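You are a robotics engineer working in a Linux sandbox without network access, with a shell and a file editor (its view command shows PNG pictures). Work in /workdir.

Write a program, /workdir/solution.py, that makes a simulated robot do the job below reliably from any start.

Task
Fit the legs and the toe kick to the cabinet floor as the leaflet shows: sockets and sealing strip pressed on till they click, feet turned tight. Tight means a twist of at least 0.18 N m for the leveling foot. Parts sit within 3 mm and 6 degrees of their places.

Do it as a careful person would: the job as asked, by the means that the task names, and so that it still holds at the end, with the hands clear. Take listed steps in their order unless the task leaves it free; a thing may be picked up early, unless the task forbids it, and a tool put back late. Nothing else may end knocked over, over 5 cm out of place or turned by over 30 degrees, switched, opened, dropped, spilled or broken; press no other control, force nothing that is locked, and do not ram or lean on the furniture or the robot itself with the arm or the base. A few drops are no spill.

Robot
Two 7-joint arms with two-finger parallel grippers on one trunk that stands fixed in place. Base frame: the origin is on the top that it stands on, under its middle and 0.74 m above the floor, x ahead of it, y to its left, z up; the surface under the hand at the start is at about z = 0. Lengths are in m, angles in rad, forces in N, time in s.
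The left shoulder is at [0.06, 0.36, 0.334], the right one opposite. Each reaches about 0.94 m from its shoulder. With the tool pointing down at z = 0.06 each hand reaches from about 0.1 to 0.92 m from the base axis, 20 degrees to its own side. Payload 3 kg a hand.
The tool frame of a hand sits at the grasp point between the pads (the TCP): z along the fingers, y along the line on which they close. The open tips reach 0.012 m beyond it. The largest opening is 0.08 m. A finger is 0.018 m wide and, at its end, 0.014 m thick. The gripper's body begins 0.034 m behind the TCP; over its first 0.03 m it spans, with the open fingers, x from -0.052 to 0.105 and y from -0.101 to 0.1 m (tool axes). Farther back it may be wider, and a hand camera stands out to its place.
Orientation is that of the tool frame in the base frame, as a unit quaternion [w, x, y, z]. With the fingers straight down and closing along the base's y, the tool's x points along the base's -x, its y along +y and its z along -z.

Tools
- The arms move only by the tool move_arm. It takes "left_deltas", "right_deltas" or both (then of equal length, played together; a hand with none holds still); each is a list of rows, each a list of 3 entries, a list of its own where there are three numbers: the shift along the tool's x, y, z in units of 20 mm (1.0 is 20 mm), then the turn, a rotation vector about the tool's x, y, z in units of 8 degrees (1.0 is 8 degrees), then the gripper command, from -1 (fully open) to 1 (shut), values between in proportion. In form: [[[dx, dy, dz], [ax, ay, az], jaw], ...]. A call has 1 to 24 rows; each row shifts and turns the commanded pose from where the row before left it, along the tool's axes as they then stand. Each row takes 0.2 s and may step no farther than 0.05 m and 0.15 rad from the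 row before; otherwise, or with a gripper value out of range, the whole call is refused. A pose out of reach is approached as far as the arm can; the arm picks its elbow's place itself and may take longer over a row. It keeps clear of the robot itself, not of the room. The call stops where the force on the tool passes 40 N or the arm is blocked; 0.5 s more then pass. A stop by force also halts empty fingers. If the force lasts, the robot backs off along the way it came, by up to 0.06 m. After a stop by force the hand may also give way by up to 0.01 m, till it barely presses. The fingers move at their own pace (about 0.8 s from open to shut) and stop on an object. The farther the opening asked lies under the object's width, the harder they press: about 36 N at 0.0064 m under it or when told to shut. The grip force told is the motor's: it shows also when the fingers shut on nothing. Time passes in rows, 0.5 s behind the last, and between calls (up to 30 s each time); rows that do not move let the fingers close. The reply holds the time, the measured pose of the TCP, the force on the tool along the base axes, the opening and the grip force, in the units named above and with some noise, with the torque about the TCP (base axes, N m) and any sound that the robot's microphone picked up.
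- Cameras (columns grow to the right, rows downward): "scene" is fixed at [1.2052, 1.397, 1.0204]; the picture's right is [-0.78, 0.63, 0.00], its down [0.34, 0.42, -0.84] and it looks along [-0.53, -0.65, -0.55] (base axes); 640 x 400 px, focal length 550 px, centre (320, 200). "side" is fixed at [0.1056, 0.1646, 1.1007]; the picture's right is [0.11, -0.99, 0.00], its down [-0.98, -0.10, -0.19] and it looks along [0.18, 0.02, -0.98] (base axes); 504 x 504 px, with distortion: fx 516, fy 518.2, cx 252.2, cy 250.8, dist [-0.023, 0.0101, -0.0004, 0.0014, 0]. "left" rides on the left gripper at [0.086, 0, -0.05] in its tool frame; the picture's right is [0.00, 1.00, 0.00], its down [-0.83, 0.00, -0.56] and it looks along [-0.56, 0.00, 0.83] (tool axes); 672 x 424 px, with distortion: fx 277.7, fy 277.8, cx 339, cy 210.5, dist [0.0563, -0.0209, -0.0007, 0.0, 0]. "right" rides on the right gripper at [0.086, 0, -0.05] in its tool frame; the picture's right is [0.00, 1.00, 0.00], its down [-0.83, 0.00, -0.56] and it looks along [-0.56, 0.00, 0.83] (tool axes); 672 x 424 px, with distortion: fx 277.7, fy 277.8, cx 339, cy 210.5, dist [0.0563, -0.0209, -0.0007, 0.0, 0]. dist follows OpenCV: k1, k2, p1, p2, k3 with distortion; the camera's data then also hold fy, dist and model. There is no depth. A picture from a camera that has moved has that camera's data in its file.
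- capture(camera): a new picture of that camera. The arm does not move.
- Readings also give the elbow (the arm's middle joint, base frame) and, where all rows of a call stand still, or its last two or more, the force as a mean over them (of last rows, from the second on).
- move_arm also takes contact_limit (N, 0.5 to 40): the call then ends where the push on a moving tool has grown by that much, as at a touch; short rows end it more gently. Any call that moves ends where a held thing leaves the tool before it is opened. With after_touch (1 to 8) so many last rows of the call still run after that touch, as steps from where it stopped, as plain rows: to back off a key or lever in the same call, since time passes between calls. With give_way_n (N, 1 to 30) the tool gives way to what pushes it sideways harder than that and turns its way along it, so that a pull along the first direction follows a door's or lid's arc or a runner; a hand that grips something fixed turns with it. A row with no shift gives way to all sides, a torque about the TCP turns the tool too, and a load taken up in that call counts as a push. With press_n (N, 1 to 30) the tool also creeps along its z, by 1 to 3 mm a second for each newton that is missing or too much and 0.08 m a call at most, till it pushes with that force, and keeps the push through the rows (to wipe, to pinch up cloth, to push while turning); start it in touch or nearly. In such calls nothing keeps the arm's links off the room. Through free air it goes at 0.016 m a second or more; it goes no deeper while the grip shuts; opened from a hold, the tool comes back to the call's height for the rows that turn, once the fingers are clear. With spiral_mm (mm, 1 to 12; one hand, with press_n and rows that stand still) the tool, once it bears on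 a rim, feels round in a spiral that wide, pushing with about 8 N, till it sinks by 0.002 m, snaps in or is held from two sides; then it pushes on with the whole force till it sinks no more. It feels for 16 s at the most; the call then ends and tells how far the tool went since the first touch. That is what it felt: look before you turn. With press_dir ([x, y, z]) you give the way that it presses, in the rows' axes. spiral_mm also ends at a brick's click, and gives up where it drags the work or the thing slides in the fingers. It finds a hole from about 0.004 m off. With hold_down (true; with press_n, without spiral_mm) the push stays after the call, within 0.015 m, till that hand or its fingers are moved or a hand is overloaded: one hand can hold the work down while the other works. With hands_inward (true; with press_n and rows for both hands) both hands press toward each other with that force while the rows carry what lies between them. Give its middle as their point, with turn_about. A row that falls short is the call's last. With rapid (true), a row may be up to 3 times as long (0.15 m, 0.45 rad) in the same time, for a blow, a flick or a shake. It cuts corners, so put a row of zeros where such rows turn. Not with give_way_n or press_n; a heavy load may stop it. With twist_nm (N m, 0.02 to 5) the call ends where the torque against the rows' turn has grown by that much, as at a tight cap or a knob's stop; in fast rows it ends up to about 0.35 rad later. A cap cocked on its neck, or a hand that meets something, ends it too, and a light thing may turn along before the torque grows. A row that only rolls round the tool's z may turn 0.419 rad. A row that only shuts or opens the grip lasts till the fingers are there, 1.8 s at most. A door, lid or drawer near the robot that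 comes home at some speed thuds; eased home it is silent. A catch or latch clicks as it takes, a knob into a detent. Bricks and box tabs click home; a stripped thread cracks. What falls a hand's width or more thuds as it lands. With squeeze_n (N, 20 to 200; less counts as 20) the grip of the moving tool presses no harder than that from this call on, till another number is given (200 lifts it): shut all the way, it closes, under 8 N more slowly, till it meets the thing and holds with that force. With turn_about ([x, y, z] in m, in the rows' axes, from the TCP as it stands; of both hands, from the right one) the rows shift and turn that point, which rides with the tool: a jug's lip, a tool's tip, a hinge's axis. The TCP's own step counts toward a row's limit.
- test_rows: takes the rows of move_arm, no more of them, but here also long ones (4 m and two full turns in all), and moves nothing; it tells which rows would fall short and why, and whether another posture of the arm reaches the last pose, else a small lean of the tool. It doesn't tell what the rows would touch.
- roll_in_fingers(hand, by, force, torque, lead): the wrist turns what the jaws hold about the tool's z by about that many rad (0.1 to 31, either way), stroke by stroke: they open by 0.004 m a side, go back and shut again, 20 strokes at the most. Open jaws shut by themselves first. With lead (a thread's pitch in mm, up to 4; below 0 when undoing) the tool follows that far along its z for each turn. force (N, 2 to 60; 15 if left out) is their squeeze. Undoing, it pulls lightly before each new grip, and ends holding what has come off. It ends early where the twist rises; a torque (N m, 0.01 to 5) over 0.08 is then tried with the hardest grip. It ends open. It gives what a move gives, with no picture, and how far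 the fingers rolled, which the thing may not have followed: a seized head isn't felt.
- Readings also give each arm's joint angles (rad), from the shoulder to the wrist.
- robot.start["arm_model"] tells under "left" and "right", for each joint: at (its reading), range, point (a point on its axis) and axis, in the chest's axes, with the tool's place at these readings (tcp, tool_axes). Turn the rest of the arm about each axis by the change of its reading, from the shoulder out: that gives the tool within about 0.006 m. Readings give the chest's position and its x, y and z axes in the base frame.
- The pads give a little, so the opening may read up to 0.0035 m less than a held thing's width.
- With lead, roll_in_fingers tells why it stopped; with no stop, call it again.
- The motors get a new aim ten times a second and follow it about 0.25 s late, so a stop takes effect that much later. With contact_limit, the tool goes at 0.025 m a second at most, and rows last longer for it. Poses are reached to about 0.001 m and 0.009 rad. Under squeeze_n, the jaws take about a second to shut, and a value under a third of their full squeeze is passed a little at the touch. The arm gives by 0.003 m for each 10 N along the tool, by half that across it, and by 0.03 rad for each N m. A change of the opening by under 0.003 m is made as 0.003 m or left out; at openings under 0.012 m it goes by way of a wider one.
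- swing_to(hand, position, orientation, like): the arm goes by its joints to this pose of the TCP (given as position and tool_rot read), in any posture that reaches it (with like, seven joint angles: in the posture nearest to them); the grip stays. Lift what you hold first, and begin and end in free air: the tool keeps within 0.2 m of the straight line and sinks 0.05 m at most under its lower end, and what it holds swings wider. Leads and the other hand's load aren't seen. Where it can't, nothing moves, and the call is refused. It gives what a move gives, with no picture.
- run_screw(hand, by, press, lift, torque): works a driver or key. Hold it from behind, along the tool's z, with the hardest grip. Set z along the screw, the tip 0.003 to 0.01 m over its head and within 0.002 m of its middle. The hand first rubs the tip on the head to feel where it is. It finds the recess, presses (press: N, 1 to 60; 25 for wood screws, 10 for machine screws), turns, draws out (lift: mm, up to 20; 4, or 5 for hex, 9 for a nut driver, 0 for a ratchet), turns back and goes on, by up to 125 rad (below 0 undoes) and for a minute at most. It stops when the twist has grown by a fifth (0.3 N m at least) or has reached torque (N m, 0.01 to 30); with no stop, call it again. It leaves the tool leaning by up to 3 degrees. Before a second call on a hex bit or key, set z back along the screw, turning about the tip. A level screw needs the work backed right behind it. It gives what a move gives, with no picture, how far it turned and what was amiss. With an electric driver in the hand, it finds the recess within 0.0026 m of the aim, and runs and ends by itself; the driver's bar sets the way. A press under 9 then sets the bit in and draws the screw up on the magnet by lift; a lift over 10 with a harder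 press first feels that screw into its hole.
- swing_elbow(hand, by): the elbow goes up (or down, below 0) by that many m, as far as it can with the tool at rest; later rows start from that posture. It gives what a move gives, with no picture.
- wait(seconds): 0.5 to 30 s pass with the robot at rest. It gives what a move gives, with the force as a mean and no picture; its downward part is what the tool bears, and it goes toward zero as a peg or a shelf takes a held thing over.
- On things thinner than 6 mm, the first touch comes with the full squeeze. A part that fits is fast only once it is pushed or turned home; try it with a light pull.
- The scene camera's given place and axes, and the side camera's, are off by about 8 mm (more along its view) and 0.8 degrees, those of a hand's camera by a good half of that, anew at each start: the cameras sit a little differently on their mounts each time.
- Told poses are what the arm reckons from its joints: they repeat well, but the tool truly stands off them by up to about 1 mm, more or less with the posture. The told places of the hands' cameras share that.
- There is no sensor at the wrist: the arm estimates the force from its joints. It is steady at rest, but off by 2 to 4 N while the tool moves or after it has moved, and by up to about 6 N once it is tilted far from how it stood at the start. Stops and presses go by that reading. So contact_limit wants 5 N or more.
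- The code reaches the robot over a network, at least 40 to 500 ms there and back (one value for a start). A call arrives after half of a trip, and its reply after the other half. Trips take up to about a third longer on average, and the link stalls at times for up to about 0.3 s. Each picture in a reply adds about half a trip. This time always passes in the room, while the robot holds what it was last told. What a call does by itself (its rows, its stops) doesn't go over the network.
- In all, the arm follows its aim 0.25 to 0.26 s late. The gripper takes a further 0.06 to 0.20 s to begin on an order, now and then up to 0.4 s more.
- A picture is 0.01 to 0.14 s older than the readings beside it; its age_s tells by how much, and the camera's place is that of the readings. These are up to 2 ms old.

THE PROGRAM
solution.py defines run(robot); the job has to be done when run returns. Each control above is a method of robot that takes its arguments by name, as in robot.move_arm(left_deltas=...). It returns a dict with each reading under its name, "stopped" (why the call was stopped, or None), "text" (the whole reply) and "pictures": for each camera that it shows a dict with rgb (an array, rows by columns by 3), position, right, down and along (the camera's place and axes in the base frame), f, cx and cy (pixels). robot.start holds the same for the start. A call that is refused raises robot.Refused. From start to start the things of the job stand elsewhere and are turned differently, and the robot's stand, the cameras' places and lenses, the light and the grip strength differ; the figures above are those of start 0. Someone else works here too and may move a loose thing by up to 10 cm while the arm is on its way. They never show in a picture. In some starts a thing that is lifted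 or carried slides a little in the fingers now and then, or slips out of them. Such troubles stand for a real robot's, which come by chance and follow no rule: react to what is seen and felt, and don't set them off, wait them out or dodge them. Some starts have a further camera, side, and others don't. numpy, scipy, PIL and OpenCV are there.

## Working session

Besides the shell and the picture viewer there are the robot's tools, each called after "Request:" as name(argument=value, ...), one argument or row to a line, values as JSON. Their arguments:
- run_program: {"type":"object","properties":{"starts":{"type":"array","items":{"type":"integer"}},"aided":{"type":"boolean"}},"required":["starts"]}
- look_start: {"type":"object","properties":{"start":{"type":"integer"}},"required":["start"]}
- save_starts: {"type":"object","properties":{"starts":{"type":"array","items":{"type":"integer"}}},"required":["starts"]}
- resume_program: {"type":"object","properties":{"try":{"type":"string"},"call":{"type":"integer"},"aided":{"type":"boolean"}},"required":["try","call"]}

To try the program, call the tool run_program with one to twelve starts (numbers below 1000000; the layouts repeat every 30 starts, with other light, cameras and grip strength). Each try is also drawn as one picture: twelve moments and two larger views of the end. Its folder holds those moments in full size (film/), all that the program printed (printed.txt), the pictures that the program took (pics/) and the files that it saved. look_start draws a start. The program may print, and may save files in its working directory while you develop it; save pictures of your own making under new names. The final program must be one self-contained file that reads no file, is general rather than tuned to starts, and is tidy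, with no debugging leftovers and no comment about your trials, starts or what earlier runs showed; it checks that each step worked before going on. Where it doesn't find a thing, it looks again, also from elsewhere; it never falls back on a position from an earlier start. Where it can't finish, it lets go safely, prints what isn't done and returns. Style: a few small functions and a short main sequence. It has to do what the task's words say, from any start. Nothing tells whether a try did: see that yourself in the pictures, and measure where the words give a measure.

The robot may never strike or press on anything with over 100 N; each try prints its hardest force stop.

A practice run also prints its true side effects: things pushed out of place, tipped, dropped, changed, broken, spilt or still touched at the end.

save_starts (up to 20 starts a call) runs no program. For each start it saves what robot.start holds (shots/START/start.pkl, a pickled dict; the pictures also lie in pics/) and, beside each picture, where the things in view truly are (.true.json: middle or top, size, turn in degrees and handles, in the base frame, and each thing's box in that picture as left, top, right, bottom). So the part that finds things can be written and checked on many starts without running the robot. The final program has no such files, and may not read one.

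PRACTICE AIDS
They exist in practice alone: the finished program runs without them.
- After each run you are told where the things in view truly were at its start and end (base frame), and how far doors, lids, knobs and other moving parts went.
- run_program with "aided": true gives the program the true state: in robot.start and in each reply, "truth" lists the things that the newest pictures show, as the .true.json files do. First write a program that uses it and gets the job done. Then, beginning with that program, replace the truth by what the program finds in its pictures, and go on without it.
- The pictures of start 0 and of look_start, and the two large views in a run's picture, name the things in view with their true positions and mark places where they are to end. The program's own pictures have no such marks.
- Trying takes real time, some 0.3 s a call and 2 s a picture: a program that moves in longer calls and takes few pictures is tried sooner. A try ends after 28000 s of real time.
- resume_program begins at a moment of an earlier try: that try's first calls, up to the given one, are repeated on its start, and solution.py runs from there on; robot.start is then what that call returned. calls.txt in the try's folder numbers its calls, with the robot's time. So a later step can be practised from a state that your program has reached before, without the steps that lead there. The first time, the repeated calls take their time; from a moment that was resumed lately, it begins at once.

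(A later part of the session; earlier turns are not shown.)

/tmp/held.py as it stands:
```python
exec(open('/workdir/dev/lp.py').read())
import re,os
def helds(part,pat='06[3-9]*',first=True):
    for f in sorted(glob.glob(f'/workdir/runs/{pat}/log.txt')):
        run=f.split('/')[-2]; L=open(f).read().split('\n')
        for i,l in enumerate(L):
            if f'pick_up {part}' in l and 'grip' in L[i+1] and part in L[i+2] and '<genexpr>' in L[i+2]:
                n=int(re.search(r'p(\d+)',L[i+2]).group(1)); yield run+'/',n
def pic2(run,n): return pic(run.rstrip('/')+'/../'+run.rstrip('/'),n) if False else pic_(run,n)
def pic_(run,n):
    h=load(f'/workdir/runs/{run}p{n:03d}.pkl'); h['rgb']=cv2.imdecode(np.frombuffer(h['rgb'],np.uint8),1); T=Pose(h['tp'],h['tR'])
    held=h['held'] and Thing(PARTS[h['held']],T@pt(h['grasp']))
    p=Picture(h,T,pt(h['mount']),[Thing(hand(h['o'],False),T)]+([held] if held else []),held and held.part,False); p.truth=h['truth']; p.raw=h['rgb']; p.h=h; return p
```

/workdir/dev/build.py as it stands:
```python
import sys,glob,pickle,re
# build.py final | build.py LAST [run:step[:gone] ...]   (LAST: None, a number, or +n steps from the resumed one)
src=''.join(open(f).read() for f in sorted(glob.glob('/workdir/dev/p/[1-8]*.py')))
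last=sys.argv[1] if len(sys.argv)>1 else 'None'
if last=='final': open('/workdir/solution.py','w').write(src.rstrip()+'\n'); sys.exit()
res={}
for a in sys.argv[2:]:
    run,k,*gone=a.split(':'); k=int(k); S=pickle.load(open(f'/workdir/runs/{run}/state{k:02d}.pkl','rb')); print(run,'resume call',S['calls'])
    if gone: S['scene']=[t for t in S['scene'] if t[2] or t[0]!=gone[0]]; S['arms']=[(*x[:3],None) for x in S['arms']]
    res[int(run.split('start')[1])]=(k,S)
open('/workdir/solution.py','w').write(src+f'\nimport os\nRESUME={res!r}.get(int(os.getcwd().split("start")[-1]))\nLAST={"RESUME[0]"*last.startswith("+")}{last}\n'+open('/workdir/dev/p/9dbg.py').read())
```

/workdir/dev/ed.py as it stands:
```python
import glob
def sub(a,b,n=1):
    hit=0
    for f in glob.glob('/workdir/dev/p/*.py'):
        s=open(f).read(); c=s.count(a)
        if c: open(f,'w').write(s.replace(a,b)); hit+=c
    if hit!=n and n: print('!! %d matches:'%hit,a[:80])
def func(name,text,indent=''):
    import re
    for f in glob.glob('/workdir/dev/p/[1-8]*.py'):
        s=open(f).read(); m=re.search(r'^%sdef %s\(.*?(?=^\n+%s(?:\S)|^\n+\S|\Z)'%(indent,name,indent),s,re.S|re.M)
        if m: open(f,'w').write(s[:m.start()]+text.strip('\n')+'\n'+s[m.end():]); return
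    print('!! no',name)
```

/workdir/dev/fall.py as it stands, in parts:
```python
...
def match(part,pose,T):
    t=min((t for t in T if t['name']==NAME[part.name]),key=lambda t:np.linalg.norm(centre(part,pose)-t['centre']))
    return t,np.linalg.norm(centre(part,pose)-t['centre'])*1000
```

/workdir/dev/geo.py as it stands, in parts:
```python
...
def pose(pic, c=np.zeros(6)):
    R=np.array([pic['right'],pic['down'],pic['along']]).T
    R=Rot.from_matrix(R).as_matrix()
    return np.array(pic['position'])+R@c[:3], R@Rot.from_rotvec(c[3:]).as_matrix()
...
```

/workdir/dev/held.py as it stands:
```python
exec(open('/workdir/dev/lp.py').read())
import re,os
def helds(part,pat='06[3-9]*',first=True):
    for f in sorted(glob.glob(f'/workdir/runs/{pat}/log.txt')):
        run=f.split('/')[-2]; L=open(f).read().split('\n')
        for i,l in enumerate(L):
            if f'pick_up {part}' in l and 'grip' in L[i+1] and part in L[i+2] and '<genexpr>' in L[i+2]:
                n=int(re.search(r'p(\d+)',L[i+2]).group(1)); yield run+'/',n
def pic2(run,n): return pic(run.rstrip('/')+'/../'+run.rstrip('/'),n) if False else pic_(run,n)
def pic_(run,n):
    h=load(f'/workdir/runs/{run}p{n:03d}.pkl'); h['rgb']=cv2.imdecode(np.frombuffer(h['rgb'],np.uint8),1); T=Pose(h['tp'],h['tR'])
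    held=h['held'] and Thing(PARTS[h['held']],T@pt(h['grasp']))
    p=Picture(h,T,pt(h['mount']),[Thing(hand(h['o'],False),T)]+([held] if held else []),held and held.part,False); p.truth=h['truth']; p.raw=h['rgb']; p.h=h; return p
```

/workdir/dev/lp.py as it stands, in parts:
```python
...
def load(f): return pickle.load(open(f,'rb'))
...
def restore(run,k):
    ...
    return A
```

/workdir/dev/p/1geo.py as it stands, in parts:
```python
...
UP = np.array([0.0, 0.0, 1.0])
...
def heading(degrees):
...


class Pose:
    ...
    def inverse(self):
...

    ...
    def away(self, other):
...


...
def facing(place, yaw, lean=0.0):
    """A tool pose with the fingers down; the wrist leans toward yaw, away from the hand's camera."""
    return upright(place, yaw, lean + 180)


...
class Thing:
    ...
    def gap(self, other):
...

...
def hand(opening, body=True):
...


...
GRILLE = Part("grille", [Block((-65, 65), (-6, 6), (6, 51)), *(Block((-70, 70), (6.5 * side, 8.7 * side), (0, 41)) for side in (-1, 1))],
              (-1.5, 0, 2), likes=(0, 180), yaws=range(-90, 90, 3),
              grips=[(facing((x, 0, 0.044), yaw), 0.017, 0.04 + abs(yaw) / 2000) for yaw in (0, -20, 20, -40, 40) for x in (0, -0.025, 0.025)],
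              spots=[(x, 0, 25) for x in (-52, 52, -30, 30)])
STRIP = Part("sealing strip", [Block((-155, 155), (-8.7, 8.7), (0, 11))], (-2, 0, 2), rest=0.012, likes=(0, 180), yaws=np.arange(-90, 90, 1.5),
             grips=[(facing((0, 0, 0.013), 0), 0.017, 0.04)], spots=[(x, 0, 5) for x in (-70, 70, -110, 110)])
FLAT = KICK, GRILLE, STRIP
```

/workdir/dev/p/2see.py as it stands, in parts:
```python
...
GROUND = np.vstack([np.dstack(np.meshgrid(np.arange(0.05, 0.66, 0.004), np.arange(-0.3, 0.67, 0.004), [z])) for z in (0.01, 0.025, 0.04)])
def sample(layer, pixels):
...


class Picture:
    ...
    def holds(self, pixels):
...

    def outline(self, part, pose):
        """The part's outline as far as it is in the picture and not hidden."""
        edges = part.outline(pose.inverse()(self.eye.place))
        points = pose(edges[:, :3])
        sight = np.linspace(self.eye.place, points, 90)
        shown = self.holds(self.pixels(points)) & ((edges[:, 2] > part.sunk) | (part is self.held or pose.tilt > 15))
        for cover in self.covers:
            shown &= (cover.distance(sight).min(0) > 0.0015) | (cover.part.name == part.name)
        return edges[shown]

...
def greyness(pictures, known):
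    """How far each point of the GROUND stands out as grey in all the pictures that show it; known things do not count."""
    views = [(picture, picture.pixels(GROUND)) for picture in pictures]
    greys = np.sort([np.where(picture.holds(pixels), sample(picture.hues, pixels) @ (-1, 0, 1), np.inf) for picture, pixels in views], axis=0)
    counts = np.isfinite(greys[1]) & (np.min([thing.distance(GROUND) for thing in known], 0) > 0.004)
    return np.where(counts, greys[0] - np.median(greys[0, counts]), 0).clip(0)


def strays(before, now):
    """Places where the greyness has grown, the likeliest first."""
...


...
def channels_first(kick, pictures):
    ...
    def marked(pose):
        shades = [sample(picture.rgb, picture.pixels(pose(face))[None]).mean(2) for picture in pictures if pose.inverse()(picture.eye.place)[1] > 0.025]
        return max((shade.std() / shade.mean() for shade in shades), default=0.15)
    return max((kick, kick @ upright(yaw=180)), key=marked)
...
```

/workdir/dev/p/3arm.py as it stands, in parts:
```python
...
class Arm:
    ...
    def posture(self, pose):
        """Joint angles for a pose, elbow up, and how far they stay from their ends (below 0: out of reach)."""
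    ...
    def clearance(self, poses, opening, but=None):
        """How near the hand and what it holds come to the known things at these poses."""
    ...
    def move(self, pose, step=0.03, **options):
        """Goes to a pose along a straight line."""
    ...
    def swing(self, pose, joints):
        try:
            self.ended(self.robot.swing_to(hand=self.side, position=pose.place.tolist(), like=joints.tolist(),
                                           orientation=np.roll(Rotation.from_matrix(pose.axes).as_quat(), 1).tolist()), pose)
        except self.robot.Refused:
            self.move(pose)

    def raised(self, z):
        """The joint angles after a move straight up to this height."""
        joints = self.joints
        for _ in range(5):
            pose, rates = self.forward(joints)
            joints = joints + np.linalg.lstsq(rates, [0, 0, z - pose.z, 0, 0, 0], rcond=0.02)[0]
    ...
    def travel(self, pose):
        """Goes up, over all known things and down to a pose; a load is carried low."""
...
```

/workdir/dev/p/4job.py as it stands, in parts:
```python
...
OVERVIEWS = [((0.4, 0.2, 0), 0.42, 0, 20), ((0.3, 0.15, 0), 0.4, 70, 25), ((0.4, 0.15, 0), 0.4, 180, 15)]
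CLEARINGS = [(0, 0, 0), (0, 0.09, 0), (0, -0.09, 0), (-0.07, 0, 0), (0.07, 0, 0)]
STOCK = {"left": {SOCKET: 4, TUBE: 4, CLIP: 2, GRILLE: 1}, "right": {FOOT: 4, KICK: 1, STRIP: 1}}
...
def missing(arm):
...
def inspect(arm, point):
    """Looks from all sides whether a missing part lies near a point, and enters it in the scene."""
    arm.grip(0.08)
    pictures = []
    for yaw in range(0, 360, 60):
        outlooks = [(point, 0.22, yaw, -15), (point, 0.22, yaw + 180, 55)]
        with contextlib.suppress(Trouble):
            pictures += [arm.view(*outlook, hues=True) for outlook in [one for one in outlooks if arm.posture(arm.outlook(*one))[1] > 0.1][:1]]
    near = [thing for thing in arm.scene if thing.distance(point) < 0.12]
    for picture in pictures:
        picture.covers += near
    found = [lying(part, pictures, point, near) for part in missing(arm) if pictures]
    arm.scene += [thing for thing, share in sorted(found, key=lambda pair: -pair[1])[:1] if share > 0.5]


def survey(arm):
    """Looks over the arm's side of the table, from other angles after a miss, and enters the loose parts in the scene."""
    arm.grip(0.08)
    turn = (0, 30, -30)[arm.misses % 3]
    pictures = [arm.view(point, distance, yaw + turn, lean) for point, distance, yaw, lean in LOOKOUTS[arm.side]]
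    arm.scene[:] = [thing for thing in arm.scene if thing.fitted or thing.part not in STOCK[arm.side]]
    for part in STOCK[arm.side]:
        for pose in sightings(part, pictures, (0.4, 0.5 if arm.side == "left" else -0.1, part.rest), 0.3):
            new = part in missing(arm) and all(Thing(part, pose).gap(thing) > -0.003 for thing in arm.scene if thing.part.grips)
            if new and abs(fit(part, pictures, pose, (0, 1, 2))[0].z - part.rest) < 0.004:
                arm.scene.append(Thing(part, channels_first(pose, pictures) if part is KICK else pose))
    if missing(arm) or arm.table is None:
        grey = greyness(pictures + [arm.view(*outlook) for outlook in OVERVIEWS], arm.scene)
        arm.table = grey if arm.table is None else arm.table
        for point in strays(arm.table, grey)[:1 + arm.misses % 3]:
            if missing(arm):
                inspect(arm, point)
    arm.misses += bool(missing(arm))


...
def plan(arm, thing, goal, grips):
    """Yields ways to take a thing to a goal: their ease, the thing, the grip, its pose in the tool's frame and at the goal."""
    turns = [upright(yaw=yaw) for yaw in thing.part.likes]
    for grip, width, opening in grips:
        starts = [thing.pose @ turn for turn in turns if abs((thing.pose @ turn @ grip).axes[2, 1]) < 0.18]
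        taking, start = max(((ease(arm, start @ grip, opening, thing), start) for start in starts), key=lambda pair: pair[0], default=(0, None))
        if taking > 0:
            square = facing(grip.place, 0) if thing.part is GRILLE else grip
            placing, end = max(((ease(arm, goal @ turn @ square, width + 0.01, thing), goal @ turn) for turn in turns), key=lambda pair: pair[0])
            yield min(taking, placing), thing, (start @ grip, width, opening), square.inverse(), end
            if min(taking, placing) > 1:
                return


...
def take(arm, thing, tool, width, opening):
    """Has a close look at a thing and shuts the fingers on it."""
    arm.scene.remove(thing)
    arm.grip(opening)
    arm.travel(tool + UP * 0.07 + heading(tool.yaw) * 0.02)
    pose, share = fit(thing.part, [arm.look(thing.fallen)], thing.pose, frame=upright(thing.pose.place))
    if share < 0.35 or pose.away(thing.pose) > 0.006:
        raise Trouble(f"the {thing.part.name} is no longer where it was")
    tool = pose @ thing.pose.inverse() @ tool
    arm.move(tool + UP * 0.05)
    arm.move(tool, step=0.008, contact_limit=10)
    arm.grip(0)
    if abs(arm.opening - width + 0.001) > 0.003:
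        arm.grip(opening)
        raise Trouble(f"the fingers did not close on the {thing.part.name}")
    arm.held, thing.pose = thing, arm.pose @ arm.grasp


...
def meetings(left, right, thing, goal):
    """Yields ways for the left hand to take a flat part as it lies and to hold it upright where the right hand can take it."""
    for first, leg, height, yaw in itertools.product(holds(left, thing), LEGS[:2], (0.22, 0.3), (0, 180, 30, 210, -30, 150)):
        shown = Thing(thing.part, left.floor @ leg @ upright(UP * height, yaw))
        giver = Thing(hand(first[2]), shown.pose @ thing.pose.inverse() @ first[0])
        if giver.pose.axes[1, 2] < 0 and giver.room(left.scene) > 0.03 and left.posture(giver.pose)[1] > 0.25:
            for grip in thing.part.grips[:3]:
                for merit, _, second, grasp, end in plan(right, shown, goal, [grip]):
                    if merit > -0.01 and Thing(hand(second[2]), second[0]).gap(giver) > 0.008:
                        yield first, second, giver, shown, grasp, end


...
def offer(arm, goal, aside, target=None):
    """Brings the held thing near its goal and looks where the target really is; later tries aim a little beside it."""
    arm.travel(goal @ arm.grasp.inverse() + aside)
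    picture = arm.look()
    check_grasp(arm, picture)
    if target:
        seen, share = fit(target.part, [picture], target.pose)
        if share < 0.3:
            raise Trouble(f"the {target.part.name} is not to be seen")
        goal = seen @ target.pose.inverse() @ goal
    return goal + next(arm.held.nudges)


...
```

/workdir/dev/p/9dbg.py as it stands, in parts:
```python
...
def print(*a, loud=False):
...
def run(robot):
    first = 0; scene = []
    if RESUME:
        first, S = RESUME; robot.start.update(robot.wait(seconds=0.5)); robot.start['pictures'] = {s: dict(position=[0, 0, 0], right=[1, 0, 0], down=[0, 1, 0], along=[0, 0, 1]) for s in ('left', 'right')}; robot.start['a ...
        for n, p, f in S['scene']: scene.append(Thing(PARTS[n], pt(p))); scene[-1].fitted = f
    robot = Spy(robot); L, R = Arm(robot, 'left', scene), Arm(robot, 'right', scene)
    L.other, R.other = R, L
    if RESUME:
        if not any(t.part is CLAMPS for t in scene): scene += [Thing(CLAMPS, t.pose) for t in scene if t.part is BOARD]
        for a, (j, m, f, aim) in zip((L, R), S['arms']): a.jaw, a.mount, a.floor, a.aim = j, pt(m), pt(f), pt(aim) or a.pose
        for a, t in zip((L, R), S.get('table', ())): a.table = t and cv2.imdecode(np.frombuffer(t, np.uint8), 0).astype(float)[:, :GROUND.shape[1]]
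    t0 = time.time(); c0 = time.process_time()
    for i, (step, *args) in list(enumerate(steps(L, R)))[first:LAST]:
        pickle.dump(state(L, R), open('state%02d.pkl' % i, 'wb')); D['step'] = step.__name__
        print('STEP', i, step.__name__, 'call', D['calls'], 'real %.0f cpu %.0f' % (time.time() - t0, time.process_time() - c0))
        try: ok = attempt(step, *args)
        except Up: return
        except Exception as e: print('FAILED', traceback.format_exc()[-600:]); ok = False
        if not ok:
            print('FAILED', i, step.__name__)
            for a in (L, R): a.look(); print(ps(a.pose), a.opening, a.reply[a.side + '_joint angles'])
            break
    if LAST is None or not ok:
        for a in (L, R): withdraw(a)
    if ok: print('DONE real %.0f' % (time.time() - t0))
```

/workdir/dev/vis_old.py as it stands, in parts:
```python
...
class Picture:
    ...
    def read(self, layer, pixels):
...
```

```bash
cd /workdir/dev; cp -r p p_076; cat > /tmp/e.py <<'E'
exec(open('/workdir/dev/ed.py').read())
sub("return max((shade.std() / shade.mean() for shade in shades), default=0.15)","return min((shade.std() / shade.mean() for shade in shades), default=0.18)")
sub("""    arm.travel(tool + UP * 0.07 + heading(tool.yaw) * 0.02)
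""","""    arm.travel(tool + UP * 0.07 + heading(tool.yaw) * 0.02 * (arm.clearance([tool + UP * 0.07 + heading(tool.yaw) * 0.02], opening) > 0.003))
""")
sub("""    arm.travel(tool + UP * 0.07 + heading(tool.yaw) * 0.02 * (arm.clearance([tool + UP * 0.07 + heading(tool.yaw) * 0.02], opening) > 0.003))
""","""    lookout = tool + UP * 0.07 + heading(tool.yaw) * 0.02
    arm.travel(lookout if arm.clearance([lookout], opening) > 0.003 else tool + UP * 0.07)
""")
sub("if abs((thing.pose @ turn @ grip).axes[2, 1]) < 0.18]","if thing.part in FLAT or abs((thing.pose @ turn @ grip).axes[2, 1]) < 0.18]")
sub("""                    if merit > -0.01 and Thing(hand(second[2]), second[0]).gap(giver) > 0.008:
""","""                    taker = Thing(hand(second[2]), second[0])
                    if merit > -0.01 and taker.gap(giver) > 0.008 and (taker.pose @ WRIST).away(giver.pose @ WRIST) > 0.23:
""")
sub('''CLEARINGS = [''','''WRIST = Pose((0, 0, -0.2))
CLEARINGS = [''')
sub("""        except self.robot.Refused:
            self.move(pose)
""","""        except self.robot.Refused:
            start = self.aim
            try:
                self.move(pose)
            except Trouble:
                self.move(start)
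                raise
""")
sub("""        if missing(arm):
            survey(arm)
        fallen""","""        if missing(arm) and arm.misses < 5:
            survey(arm)
        fallen""")
sub("""    def outline(self, part, pose):
        \"\"\"The part's outline as far""","""    def greys(self, points, known):
        \"\"\"How grey the points look; endless where they are out of sight or behind a fitted thing.\"\"\"
        hidden, pixels = np.zeros(self.rgb.shape[:2], np.float32), self.pixels(points)
        for thing in known:
            if thing.fitted:
                cv2.fillConvexPoly(hidden, cv2.convexHull(np.int32(self.pixels(thing.pose(thing.part.points)))), 1)
        shown = self.holds(pixels) & (sample(cv2.dilate(hidden, np.ones((7, 7))), pixels) < 0.5)
        return np.where(shown, sample(self.hues, pixels) @ (-1, 0, 1), np.inf)

    def outline(self, part, pose):
        \"\"\"The part's outline as far""")
sub("""    views = [(picture, picture.pixels(GROUND)) for picture in pictures]
    greys = np.sort([np.where(picture.holds(pixels), sample(picture.hues, pixels) @ (-1, 0, 1), np.inf) for picture, pixels in views], axis=0)
""","""    greys = np.sort([picture.greys(GROUND, known) for picture in pictures], axis=0)
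""")
sub("""    arm.travel(goal @ arm.grasp.inverse() + aside)
    picture""","""    tool = goal @ arm.grasp.inverse() + aside
    if arm.held.part in (GRILLE, STRIP):
        for y in (arm.aim.place[1], tool.place[1]):
            arm.travel(Pose((arm.floor.place[0], y, tool.z), tool.axes))
    arm.travel(tool)
    picture""")
sub('''"""Brings the held thing near its goal and looks where the target really is; later tries aim a little beside it."""''',
'''"""Brings the held thing near its goal and looks where the target really is; later tries aim a little beside it.

    What goes on the toe kick is carried behind it, as the fingers cannot reach between the toe kick and the leaflet."""''')
E
python3 /tmp/e.py
cat > /tmp/a.py <<'E'
exec(open('/workdir/dev/ly.py').read())
for f in sorted(glob.glob('/workdir/runs/07[3-6]*/log.txt')):
    run=f.split('/')[-2]; step=0; seen=0; LL=open(f).read().split('\n')
    for i,l in enumerate(LL):
        if l.startswith('STEP'): step=int(l.split()[1]); seen=0
        m=re.match(r'\s+p(\d+) strays (\[.+\])',l)
        if m and step>1 and not seen:
            seen=1; n=int(m[1]); S=load(f'/workdir/runs/{run}/state{step:02d}.pkl'); L,R=restore(run+'/',step)
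            left=step<12 or step==28; t=S.get('table',(None,None))[0 if left else 1]
            if t is None: continue
            t=cv2.imdecode(np.frombuffer(t,np.uint8),0).astype(float)[:,:GROUND.shape[1]]
            P=[pic_(run+'/',k) for k in range(n-(6 if left else 5),n+1)]
            tr=[x for x in LL[i:i+12] if 'lying' in x and 'TRUE' in x]
            print(run,step,m[2],'->',[(p[:2]*1000).round().tolist() for p in strays(t,greyness(P,L.scene))[:3]],tr and tr[0].split('TRUE')[1][:24])
E
python3 /tmp/a.py 2>&1 | sed 's/\.0//g' | cut -c1-200
```

```text
073_start17 7 [[482, 516], [318, 616], [382, -76], [578, 188]] -> [[482, 516], [318, 616], [382, -76]]  [0.472, 0.518, 029] y
074_start10 6 [[546, 204], [290, -228], [302, -68], [422, 272]] -> [[546, 204], [390, 536], [322, 536]]  [0.555, 0.212, 014] y
075_start17 7 [[118, 216], [482, -192], [266, -140], [414, 116]] -> [[118, 216], [322, 536], [258, 536]]  [0.125, 0.205, 014] y
076_start0 26 [[510, 80], [514, 112], [510, -20], [510, 232]] -> [[510, 80], [510, -20], [514, 236]]  [0.534, 0.108, 037] y
076_start11 30 [[526, 4], [226, 336], [522, 112], [434, 332]] -> [[526, 4], [522, 132], [522, 208]] []
076_start12 2 [[462, 208], [302, -228], [358, -228], [406, 620]] -> [[462, 208], [302, -228], [358, -228]]  [0.467, 0.217, 041] y
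076_start14 30 [[526, -12], [538, -60], [230, 336], [514, 44]] -> [[510, 60], [522, 8], [538, -60]] []
076_start15 28 [[538, 64], [230, 76], [434, 68], [342, -152]] -> [[538, 64], [342, -152], [270, -152]]  [0.537, 087, 009] y
076_start18 28 [[230, 76], [550, 336], [550, 264], [434, 68]] -> [[550, 336], [550, 264], [346, -152]]  [0.548, 0.305, 025] y
076_start2 2 [[462, 120], [98, 504], [506, 336], [218, -48]] -> [[462, 120], [98, 504], [506, 336]]  [0.457, 0.129, 038] y
076_start2 26 [[446, -132], [406, -140], [310, -152], [582, -144]] -> [[502, -116], [462, -124], [582, -144]]  [0.44, -0.154, 031] y
076_start33 28 [[502, 220], [510, 136], [434, 68], [234, 68]] -> [[510, 140], [506, 172], [506, 208]]  [0.511, 0.193, 016] y
076_start44 7 [[414, 340], [302, -68], [354, 620], [534, 568]] -> [[418, 336], [302, -68], [534, 568]]  [0.418, 0.342, 056] y
076_start7 26 [[362, -52], [434, -12], [506, 112], [230, 332]] -> [[362, -52], [434, -12], [502, 84]]  [0.44, 028, 029] y-
076_start8 26 [[478, -80], [494, 136], [502, 160], [230, 332]] -> [[478, -80], [498, 164], [610, -36]]  [0.492, 039, 028] y
076_start9 30 [[226, 336], [434, 332], [486, -56], [410, -16]] -> [[486, -56], [410, -16], [510, 264]] []
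```

```bash
cd /workdir/dev; cat > /tmp/e.py <<'E'
exec(open('/workdir/dev/ed.py').read())
sub("""        for y in (arm.aim.place[1], tool.place[1]):
""","""        for y in (np.clip(arm.aim.place[1], tool.place[1] - 0.25, tool.place[1] + 0.3), tool.place[1]):
""")
sub("for part in missing(arm) if pictures]","for part in missing(arm) if len(pictures) > 1]")
E
python3 /tmp/e.py
cat > /tmp/a.py <<'E'
exec(open('/workdir/dev/ly.py').read())
L,R=restore('076_start14/',28)
for arm,ys,z in ((L,(0.495,0.195),0.187),(R,(-0.055,0.195),0.16)):
  for yaw in (-90,90):
    for x,y in [(0.342,y) for y in ys]+[(0.43,0.195)]:
        j,room=arm.posture(facing((x,y,z),yaw)); print(arm.side,yaw,x,y,j,round(room,2),round(arm.clearance([facing((x,y,z),yaw)],0.017),3))
E
python3 /tmp/a.py; grep -h -A1 -E "^STEP (28|30)" ../runs/076*/log.txt | grep pick | cut -c1-100
```

```text
left -90 0.342 0.495 [-0.45 -0.47  0.    2.98  0.    0.64 -2.02] 0.06 0.121
left -90 0.342 0.195 [ 0.53 -0.42  0.    2.93  0.    0.63 -1.04] 0.1 0.064
left -90 0.43 0.195 [ 0.42 -0.17  0.    2.7   0.    0.62 -1.15] 0.34 0.064
left 90 0.342 0.495 [-0.45 -0.47  0.    2.98  0.    0.64  1.12] 0.06 0.115
left 90 0.342 0.195 [-0.2  -0.58  0.86  2.9   0.65  0.76  1.64] 0.14 0.064
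left 90 0.43 0.195 [-0.38 -0.25  0.84  2.69  0.31  0.64  1.77] 0.31 0.064
right -90 0.342 -0.055 [ 2.26 -0.76 -1.53  2.59 -1.04  0.92 -3.16] 0.45 0.084
right -90 0.342 0.195 [ 0.41  0.58  0.75  1.91 -0.52  0.85 -3.28] 0.37 0.062
right -90 0.43 0.195 [ 0.22  0.82  0.93  1.7  -0.75  1.03 -3.3 ] 0.35 0.056
right 90 0.342 -0.055 [ 0.82 -0.07  0.    2.68  0.    0.54 -0.75] 0.36 0.084
right 90 0.342 0.195 [ 1.1   0.44  0.    1.94  0.    0.77 -0.47] 1.1 0.062
right 90 0.43 0.195 [ 0.98  0.55  0.    1.74  0.    0.85 -0.59] 1.17 0.056
   pick  [617.2 569.9  44. ] -26.8 t0.0 w 0.017 ease 1.05 to -90 ease 1.04
   pick  [ 379.3 -215.4   25. ] 180.0 t0.0 w 0.017 ease 1.03 to 90 ease 1.04
   pick  [545.6 616.1  44. ] -11.2 t0.0 w 0.017 ease 1.05 to -90 ease 1.04
   pick  [ 379.4 -215.2   25. ] -0.2 t0.0 w 0.017 ease 1.03 to 90 ease 1.04
   pick  [590.  564.7  44. ] -117.4 t0.0 w 0.017 ease 1.03 to -90 ease 1.04
   pick  [ 379.6 -215.3   25. ] -0.1 t0.0 w 0.017 ease 1.03 to 90 ease 1.04
   pick  [560.  569.6  44. ] 28.7 t0.0 w 0.017 ease 1.05 to -90 ease 1.04
   pick  [553.1 627.8  44. ] -11.3 t0.0 w 0.017 ease 1.05 to -90 ease 1.04
   pick  [550.9 582.9  44. ] -36.2 t0.0 w 0.017 ease 1.05 to -90 ease 1.04
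   pick  [ 377.9 -219.1   25. ] -1.7 t0.0 w 0.017 ease 1.03 to 90 ease 1.04
   pick  [564.4 597.3  44. ] 5.7 t0.0 w 0.017 ease 1.05 to -90 ease 1.04
   pick  [591.2 565.2  44. ] 62.6 t0.0 w 0.017 ease 1.04 to -90 ease 1.04
   pick  [ 380.4 -214.7   25. ] 179.9 t0.0 w 0.017 ease 1.03 to 90 ease 1.04
   pick  [618.2 536.4  44. ] 13.1 t0.0 w 0.017 ease 1.05 to -90 ease 1.04
   pick  [ 379.9 -215.2   25. ] 180.0 t0.0 w 0.017 ease 1.03 to 90 ease 1.04
   pick  [605.  515.7  44. ] -17.1 t0.0 w 0.017 ease 1.04 to -90 ease 1.04
   pick  [ 379.3 -215.4   25. ] 179.9 t0.0 w 0.017 ease 1.03 to 90 ease 1.04
```

```bash
cd /workdir/dev; cat > /tmp/e.py <<'E'
exec(open('/workdir/dev/ed.py').read())
sub("arm.travel(Pose((arm.floor.place[0], y, tool.z), tool.axes))","arm.travel(Pose((arm.floor.place[0] + 0.015, y, tool.z), tool.axes))")
E
python3 /tmp/e.py; python3 build.py None 076_start14:28
```

```text
076_start14 resume call 702
```

Request:
resume_program(
  try="076_start14",
  call=702,
  aided=true,
)

```text
start 14: the program ran to its end; ended at 1353 s after 7 calls; force stops 0; side effects: none; picture: runs/077_start14/film.png
truly, at the start (base frame, m): leg tube middle [0.26, 0.54, 0.038], turned 0.0 degrees; leg tube middle [0.325, 0.54, 0.038], turned 0.0 degrees; leg tube middle [0.39, 0.54, 0.038], turned 0.0 degrees; leg tube middle [0.455, 0.54, 0.038], turned 0.0 degrees; toe kick clip middle [0.265, 0.615, 0.012], turned -84.0 degrees; toe kick clip middle [0.341, 0.626, 0.012], turned -79.0 degrees; toe kick middle [0.38, -0.146, 0.046], turned -180.0 degrees; vent grille middle [0.591, 0.566, 0.025], turned 22.0 degrees; leg socket middle [0.26, 0.46, 0.023], turned 0.0 degrees; leveling foot middle [0.255, -0.06, 0.022], turned 0.0 degrees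; leg socket middle [0.325, 0.46, 0.023], turned 0.0 degrees; leveling foot middle [0.332, -0.06, 0.022], turned 0.0 degrees; leg socket middle [0.39, 0.46, 0.023], turned 0.0 degrees; leveling foot middle [0.409, -0.06, 0.022], turned 0.0 degrees; leg socket middle [0.455, 0.46, 0.023], turned 0.0 degrees; leveling foot middle [0.486, -0.06, 0.022], turned 0.0 degrees
truly, at the end (base frame, m): leg tube middle [0.263, 0.295, 0.061], turned 66.0 degrees; leg tube middle [0.423, 0.295, 0.06], turned 141.0 degrees; leg tube middle [0.263, 0.095, 0.061], turned -81.0 degrees; leg tube middle [0.422, 0.095, 0.061], turned 36.0 degrees; toe kick clip middle [0.432, 0.295, 0.056], turned -90.0 degrees; toe kick clip middle [0.431, 0.095, 0.057], turned -90.0 degrees; toe kick middle [0.461, 0.194, 0.064], turned -90.0 degrees; vent grille middle [0.591, 0.566, 0.025], turned 22.0 degrees; leg socket middle [0.263, 0.295, 0.026], turned -68.0 degrees; leveling foot middle [0.263, 0.295, 0.1], turned 141.0 degrees; leg socket middle [0.423, 0.295, 0.026], turned 43.0 degrees; leveling foot middle [0.423, 0.295, 0.1], turned -62.0 degrees; leg socket middle [0.263, 0.095, 0.026], turned -76.0 degrees; leveling foot middle [0.263, 0.095, 0.1], turned 107.0 degrees; leg socket middle [0.423, 0.095, 0.026], turned -166.0 degrees; leveling foot middle [0.421, 0.094, 0.1], turned 103.0 degrees
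FAILED time is up
```

```bash
cd /workdir/dev; cat ../runs/077_start14/log.txt | cut -c1-200; sed -i 's/^    first = 0; scene = \[\]$/    global T0; T0 = time.time(); first = 0; scene = []/' p/9dbg.py; python3 build.py None 076_start14:28
```

```text
STEP 28 fit_grille call 703 real 0 cpu 0
   pick  [590.  564.7  44. ] -117.4 t0.0 w 0.017 ease 1.03 to -90 ease 1.04
FAILED time is up
076_start14 resume call 702
```

Request:
resume_program(
  try="076_start14",
  call=702,
  aided=true,
)

```text
start 14: the program ran to its end; ended at 1482 s after 95 calls; force stops 0; side effects: none; picture: runs/078_start14/film.png
truly, at the start (base frame, m): leg tube middle [0.26, 0.54, 0.038], turned 0.0 degrees; leg tube middle [0.325, 0.54, 0.038], turned 0.0 degrees; leg tube middle [0.39, 0.54, 0.038], turned 0.0 degrees; leg tube middle [0.455, 0.54, 0.038], turned 0.0 degrees; toe kick clip middle [0.265, 0.615, 0.012], turned -84.0 degrees; toe kick clip middle [0.341, 0.626, 0.012], turned -79.0 degrees; toe kick middle [0.38, -0.146, 0.046], turned -180.0 degrees; vent grille middle [0.591, 0.566, 0.025], turned 22.0 degrees; leg socket middle [0.26, 0.46, 0.023], turned 0.0 degrees; leveling foot middle [0.255, -0.06, 0.022], turned 0.0 degrees; leg socket middle [0.325, 0.46, 0.023], turned 0.0 degrees; leveling foot middle [0.332, -0.06, 0.022], turned 0.0 degrees; leg socket middle [0.39, 0.46, 0.023], turned 0.0 degrees; leveling foot middle [0.409, -0.06, 0.022], turned 0.0 degrees; leg socket middle [0.455, 0.46, 0.023], turned 0.0 degrees; leveling foot middle [0.486, -0.06, 0.022], turned 0.0 degrees
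truly, at the end (base frame, m): leg tube middle [0.263, 0.295, 0.061], turned 66.0 degrees; leg tube middle [0.423, 0.295, 0.061], turned 141.0 degrees; leg tube middle [0.263, 0.095, 0.061], turned -81.0 degrees; leg tube middle [0.423, 0.095, 0.061], turned 36.0 degrees; toe kick clip middle [0.432, 0.295, 0.057], turned -90.0 degrees; toe kick clip middle [0.432, 0.095, 0.057], turned -90.0 degrees; toe kick middle [0.462, 0.195, 0.064], turned -90.0 degrees; vent grille middle [0.465, 0.194, 0.084], turned 90.0 degrees; leg socket middle [0.263, 0.295, 0.026], turned -68.0 degrees; leveling foot middle [0.263, 0.295, 0.1], turned 141.0 degrees; leg socket middle [0.423, 0.295, 0.026], turned 43.0 degrees; leveling foot middle [0.423, 0.295, 0.1], turned -62.0 degrees; leg socket middle [0.263, 0.095, 0.026], turned -76.0 degrees; leveling foot middle [0.263, 0.095, 0.1], turned 107.0 degrees; leg socket middle [0.423, 0.095, 0.026], turned -166.0 degrees; leveling foot middle [0.422, 0.095, 0.1], turned 103.0 degrees
DONE real 222
```

```bash
cd /workdir/dev; cut -c1-170 ../runs/078_start14/log.txt; python3 build.py final; cp ../solution.py final_079.py; cp -r p p_079; python3 -c "
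import ast;ast.parse(open('/workdir/solution.py').read())"; wc ../solution.py; tail -15 ../solution.py
```

```text
STEP 28 fit_grille call 703 real 0 cpu 0
   pick  [590.  564.7  44. ] -117.4 t0.0 w 0.017 ease 1.03 to -90 ease 1.04
   p60 take grille 0.55 d [0.8 1.4 0. ] [0.  0.  0.1] -> [590.8 566.    0. ] 22.7 t0.0 TRUE [0.591, 0.566, 0.025] y22.0 t0 z[0.0, 0.051]
    grip 16.1 44.2
   p61 held grille 0.82 d [-0.1 -0.6 -1. ] [ 0.   0.  -0.1] -> [430.5 194.6 143. ] -90.4 t0.2 TRUE [0.431, 0.195, 0.169] y90.0 t1 z[0.144, 0.195]
   p61 offer toe kick 0.90 d [-0.6 -0.   0. ] [0.  0.  0.1] -> [464.6 195.1  18. ] 89.9 t0.0 TRUE [0.461, 0.194, 0.064] y-90.0 t0 z[0.018, 0.11]
    sink -1.0 off [ 0.5  0.1 -1. ] f [-1.3  0.8  3.7]
STEP 29 check_kick call 737 real 84 cpu 4
STEP 30 fit_strip call 745 real 103 cpu 5
   pick  [ 379.6 -215.3   25. ] -0.1 t0.0 w 0.017 ease 1.03 to 90 ease 1.04
   p64 take sealing strip 1.00 d [-0.2  0.   0. ] [0. 0. 0.] -> [ 379.4 -215.3   12. ] -0.1 t0.0 
    grip 16.4 43.6
   p65 held sealing strip 1.00 d [ 0.3  0.  -0.8] [ 0.  -0.  -0.1] -> [465.3 197.  146.4] 89.9 t0.0 
    #774 move_arm ['heard: snap']
    press True off [ 0.3 -0.2 -0.9] f [ 3.  -1.   1.7]
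STEP 31 centre_kick call 777 real 189 cpu 7
    grip 16.4 43.7
DONE real 222
 1142  7507 58643 ../solution.py
            *(step for leg in LEGS for step in ((set_foot, right, leg), (run_down, right, leg), (tighten, right, left, leg))),
            *((square_clip, left, leg) for leg in FRONT_LEGS),
            (fit_kick, right), (check_kick, right), (fit_grille, left), (check_kick, right), (fit_strip, right), (centre_kick, right)]


def run(robot):
    scene = []
    left, right = Arm(robot, "left", scene), Arm(robot, "right", scene)
    left.other, right.other = right, left
    todo = steps(left, right)
    while todo and attempt(*todo[0]):
        del todo[0]
    withdraw(left)
    withdraw(right)
    print("Not done: " + ", ".join(step.__name__ for step, *_ in todo) if todo else "All parts are fitted.")
```

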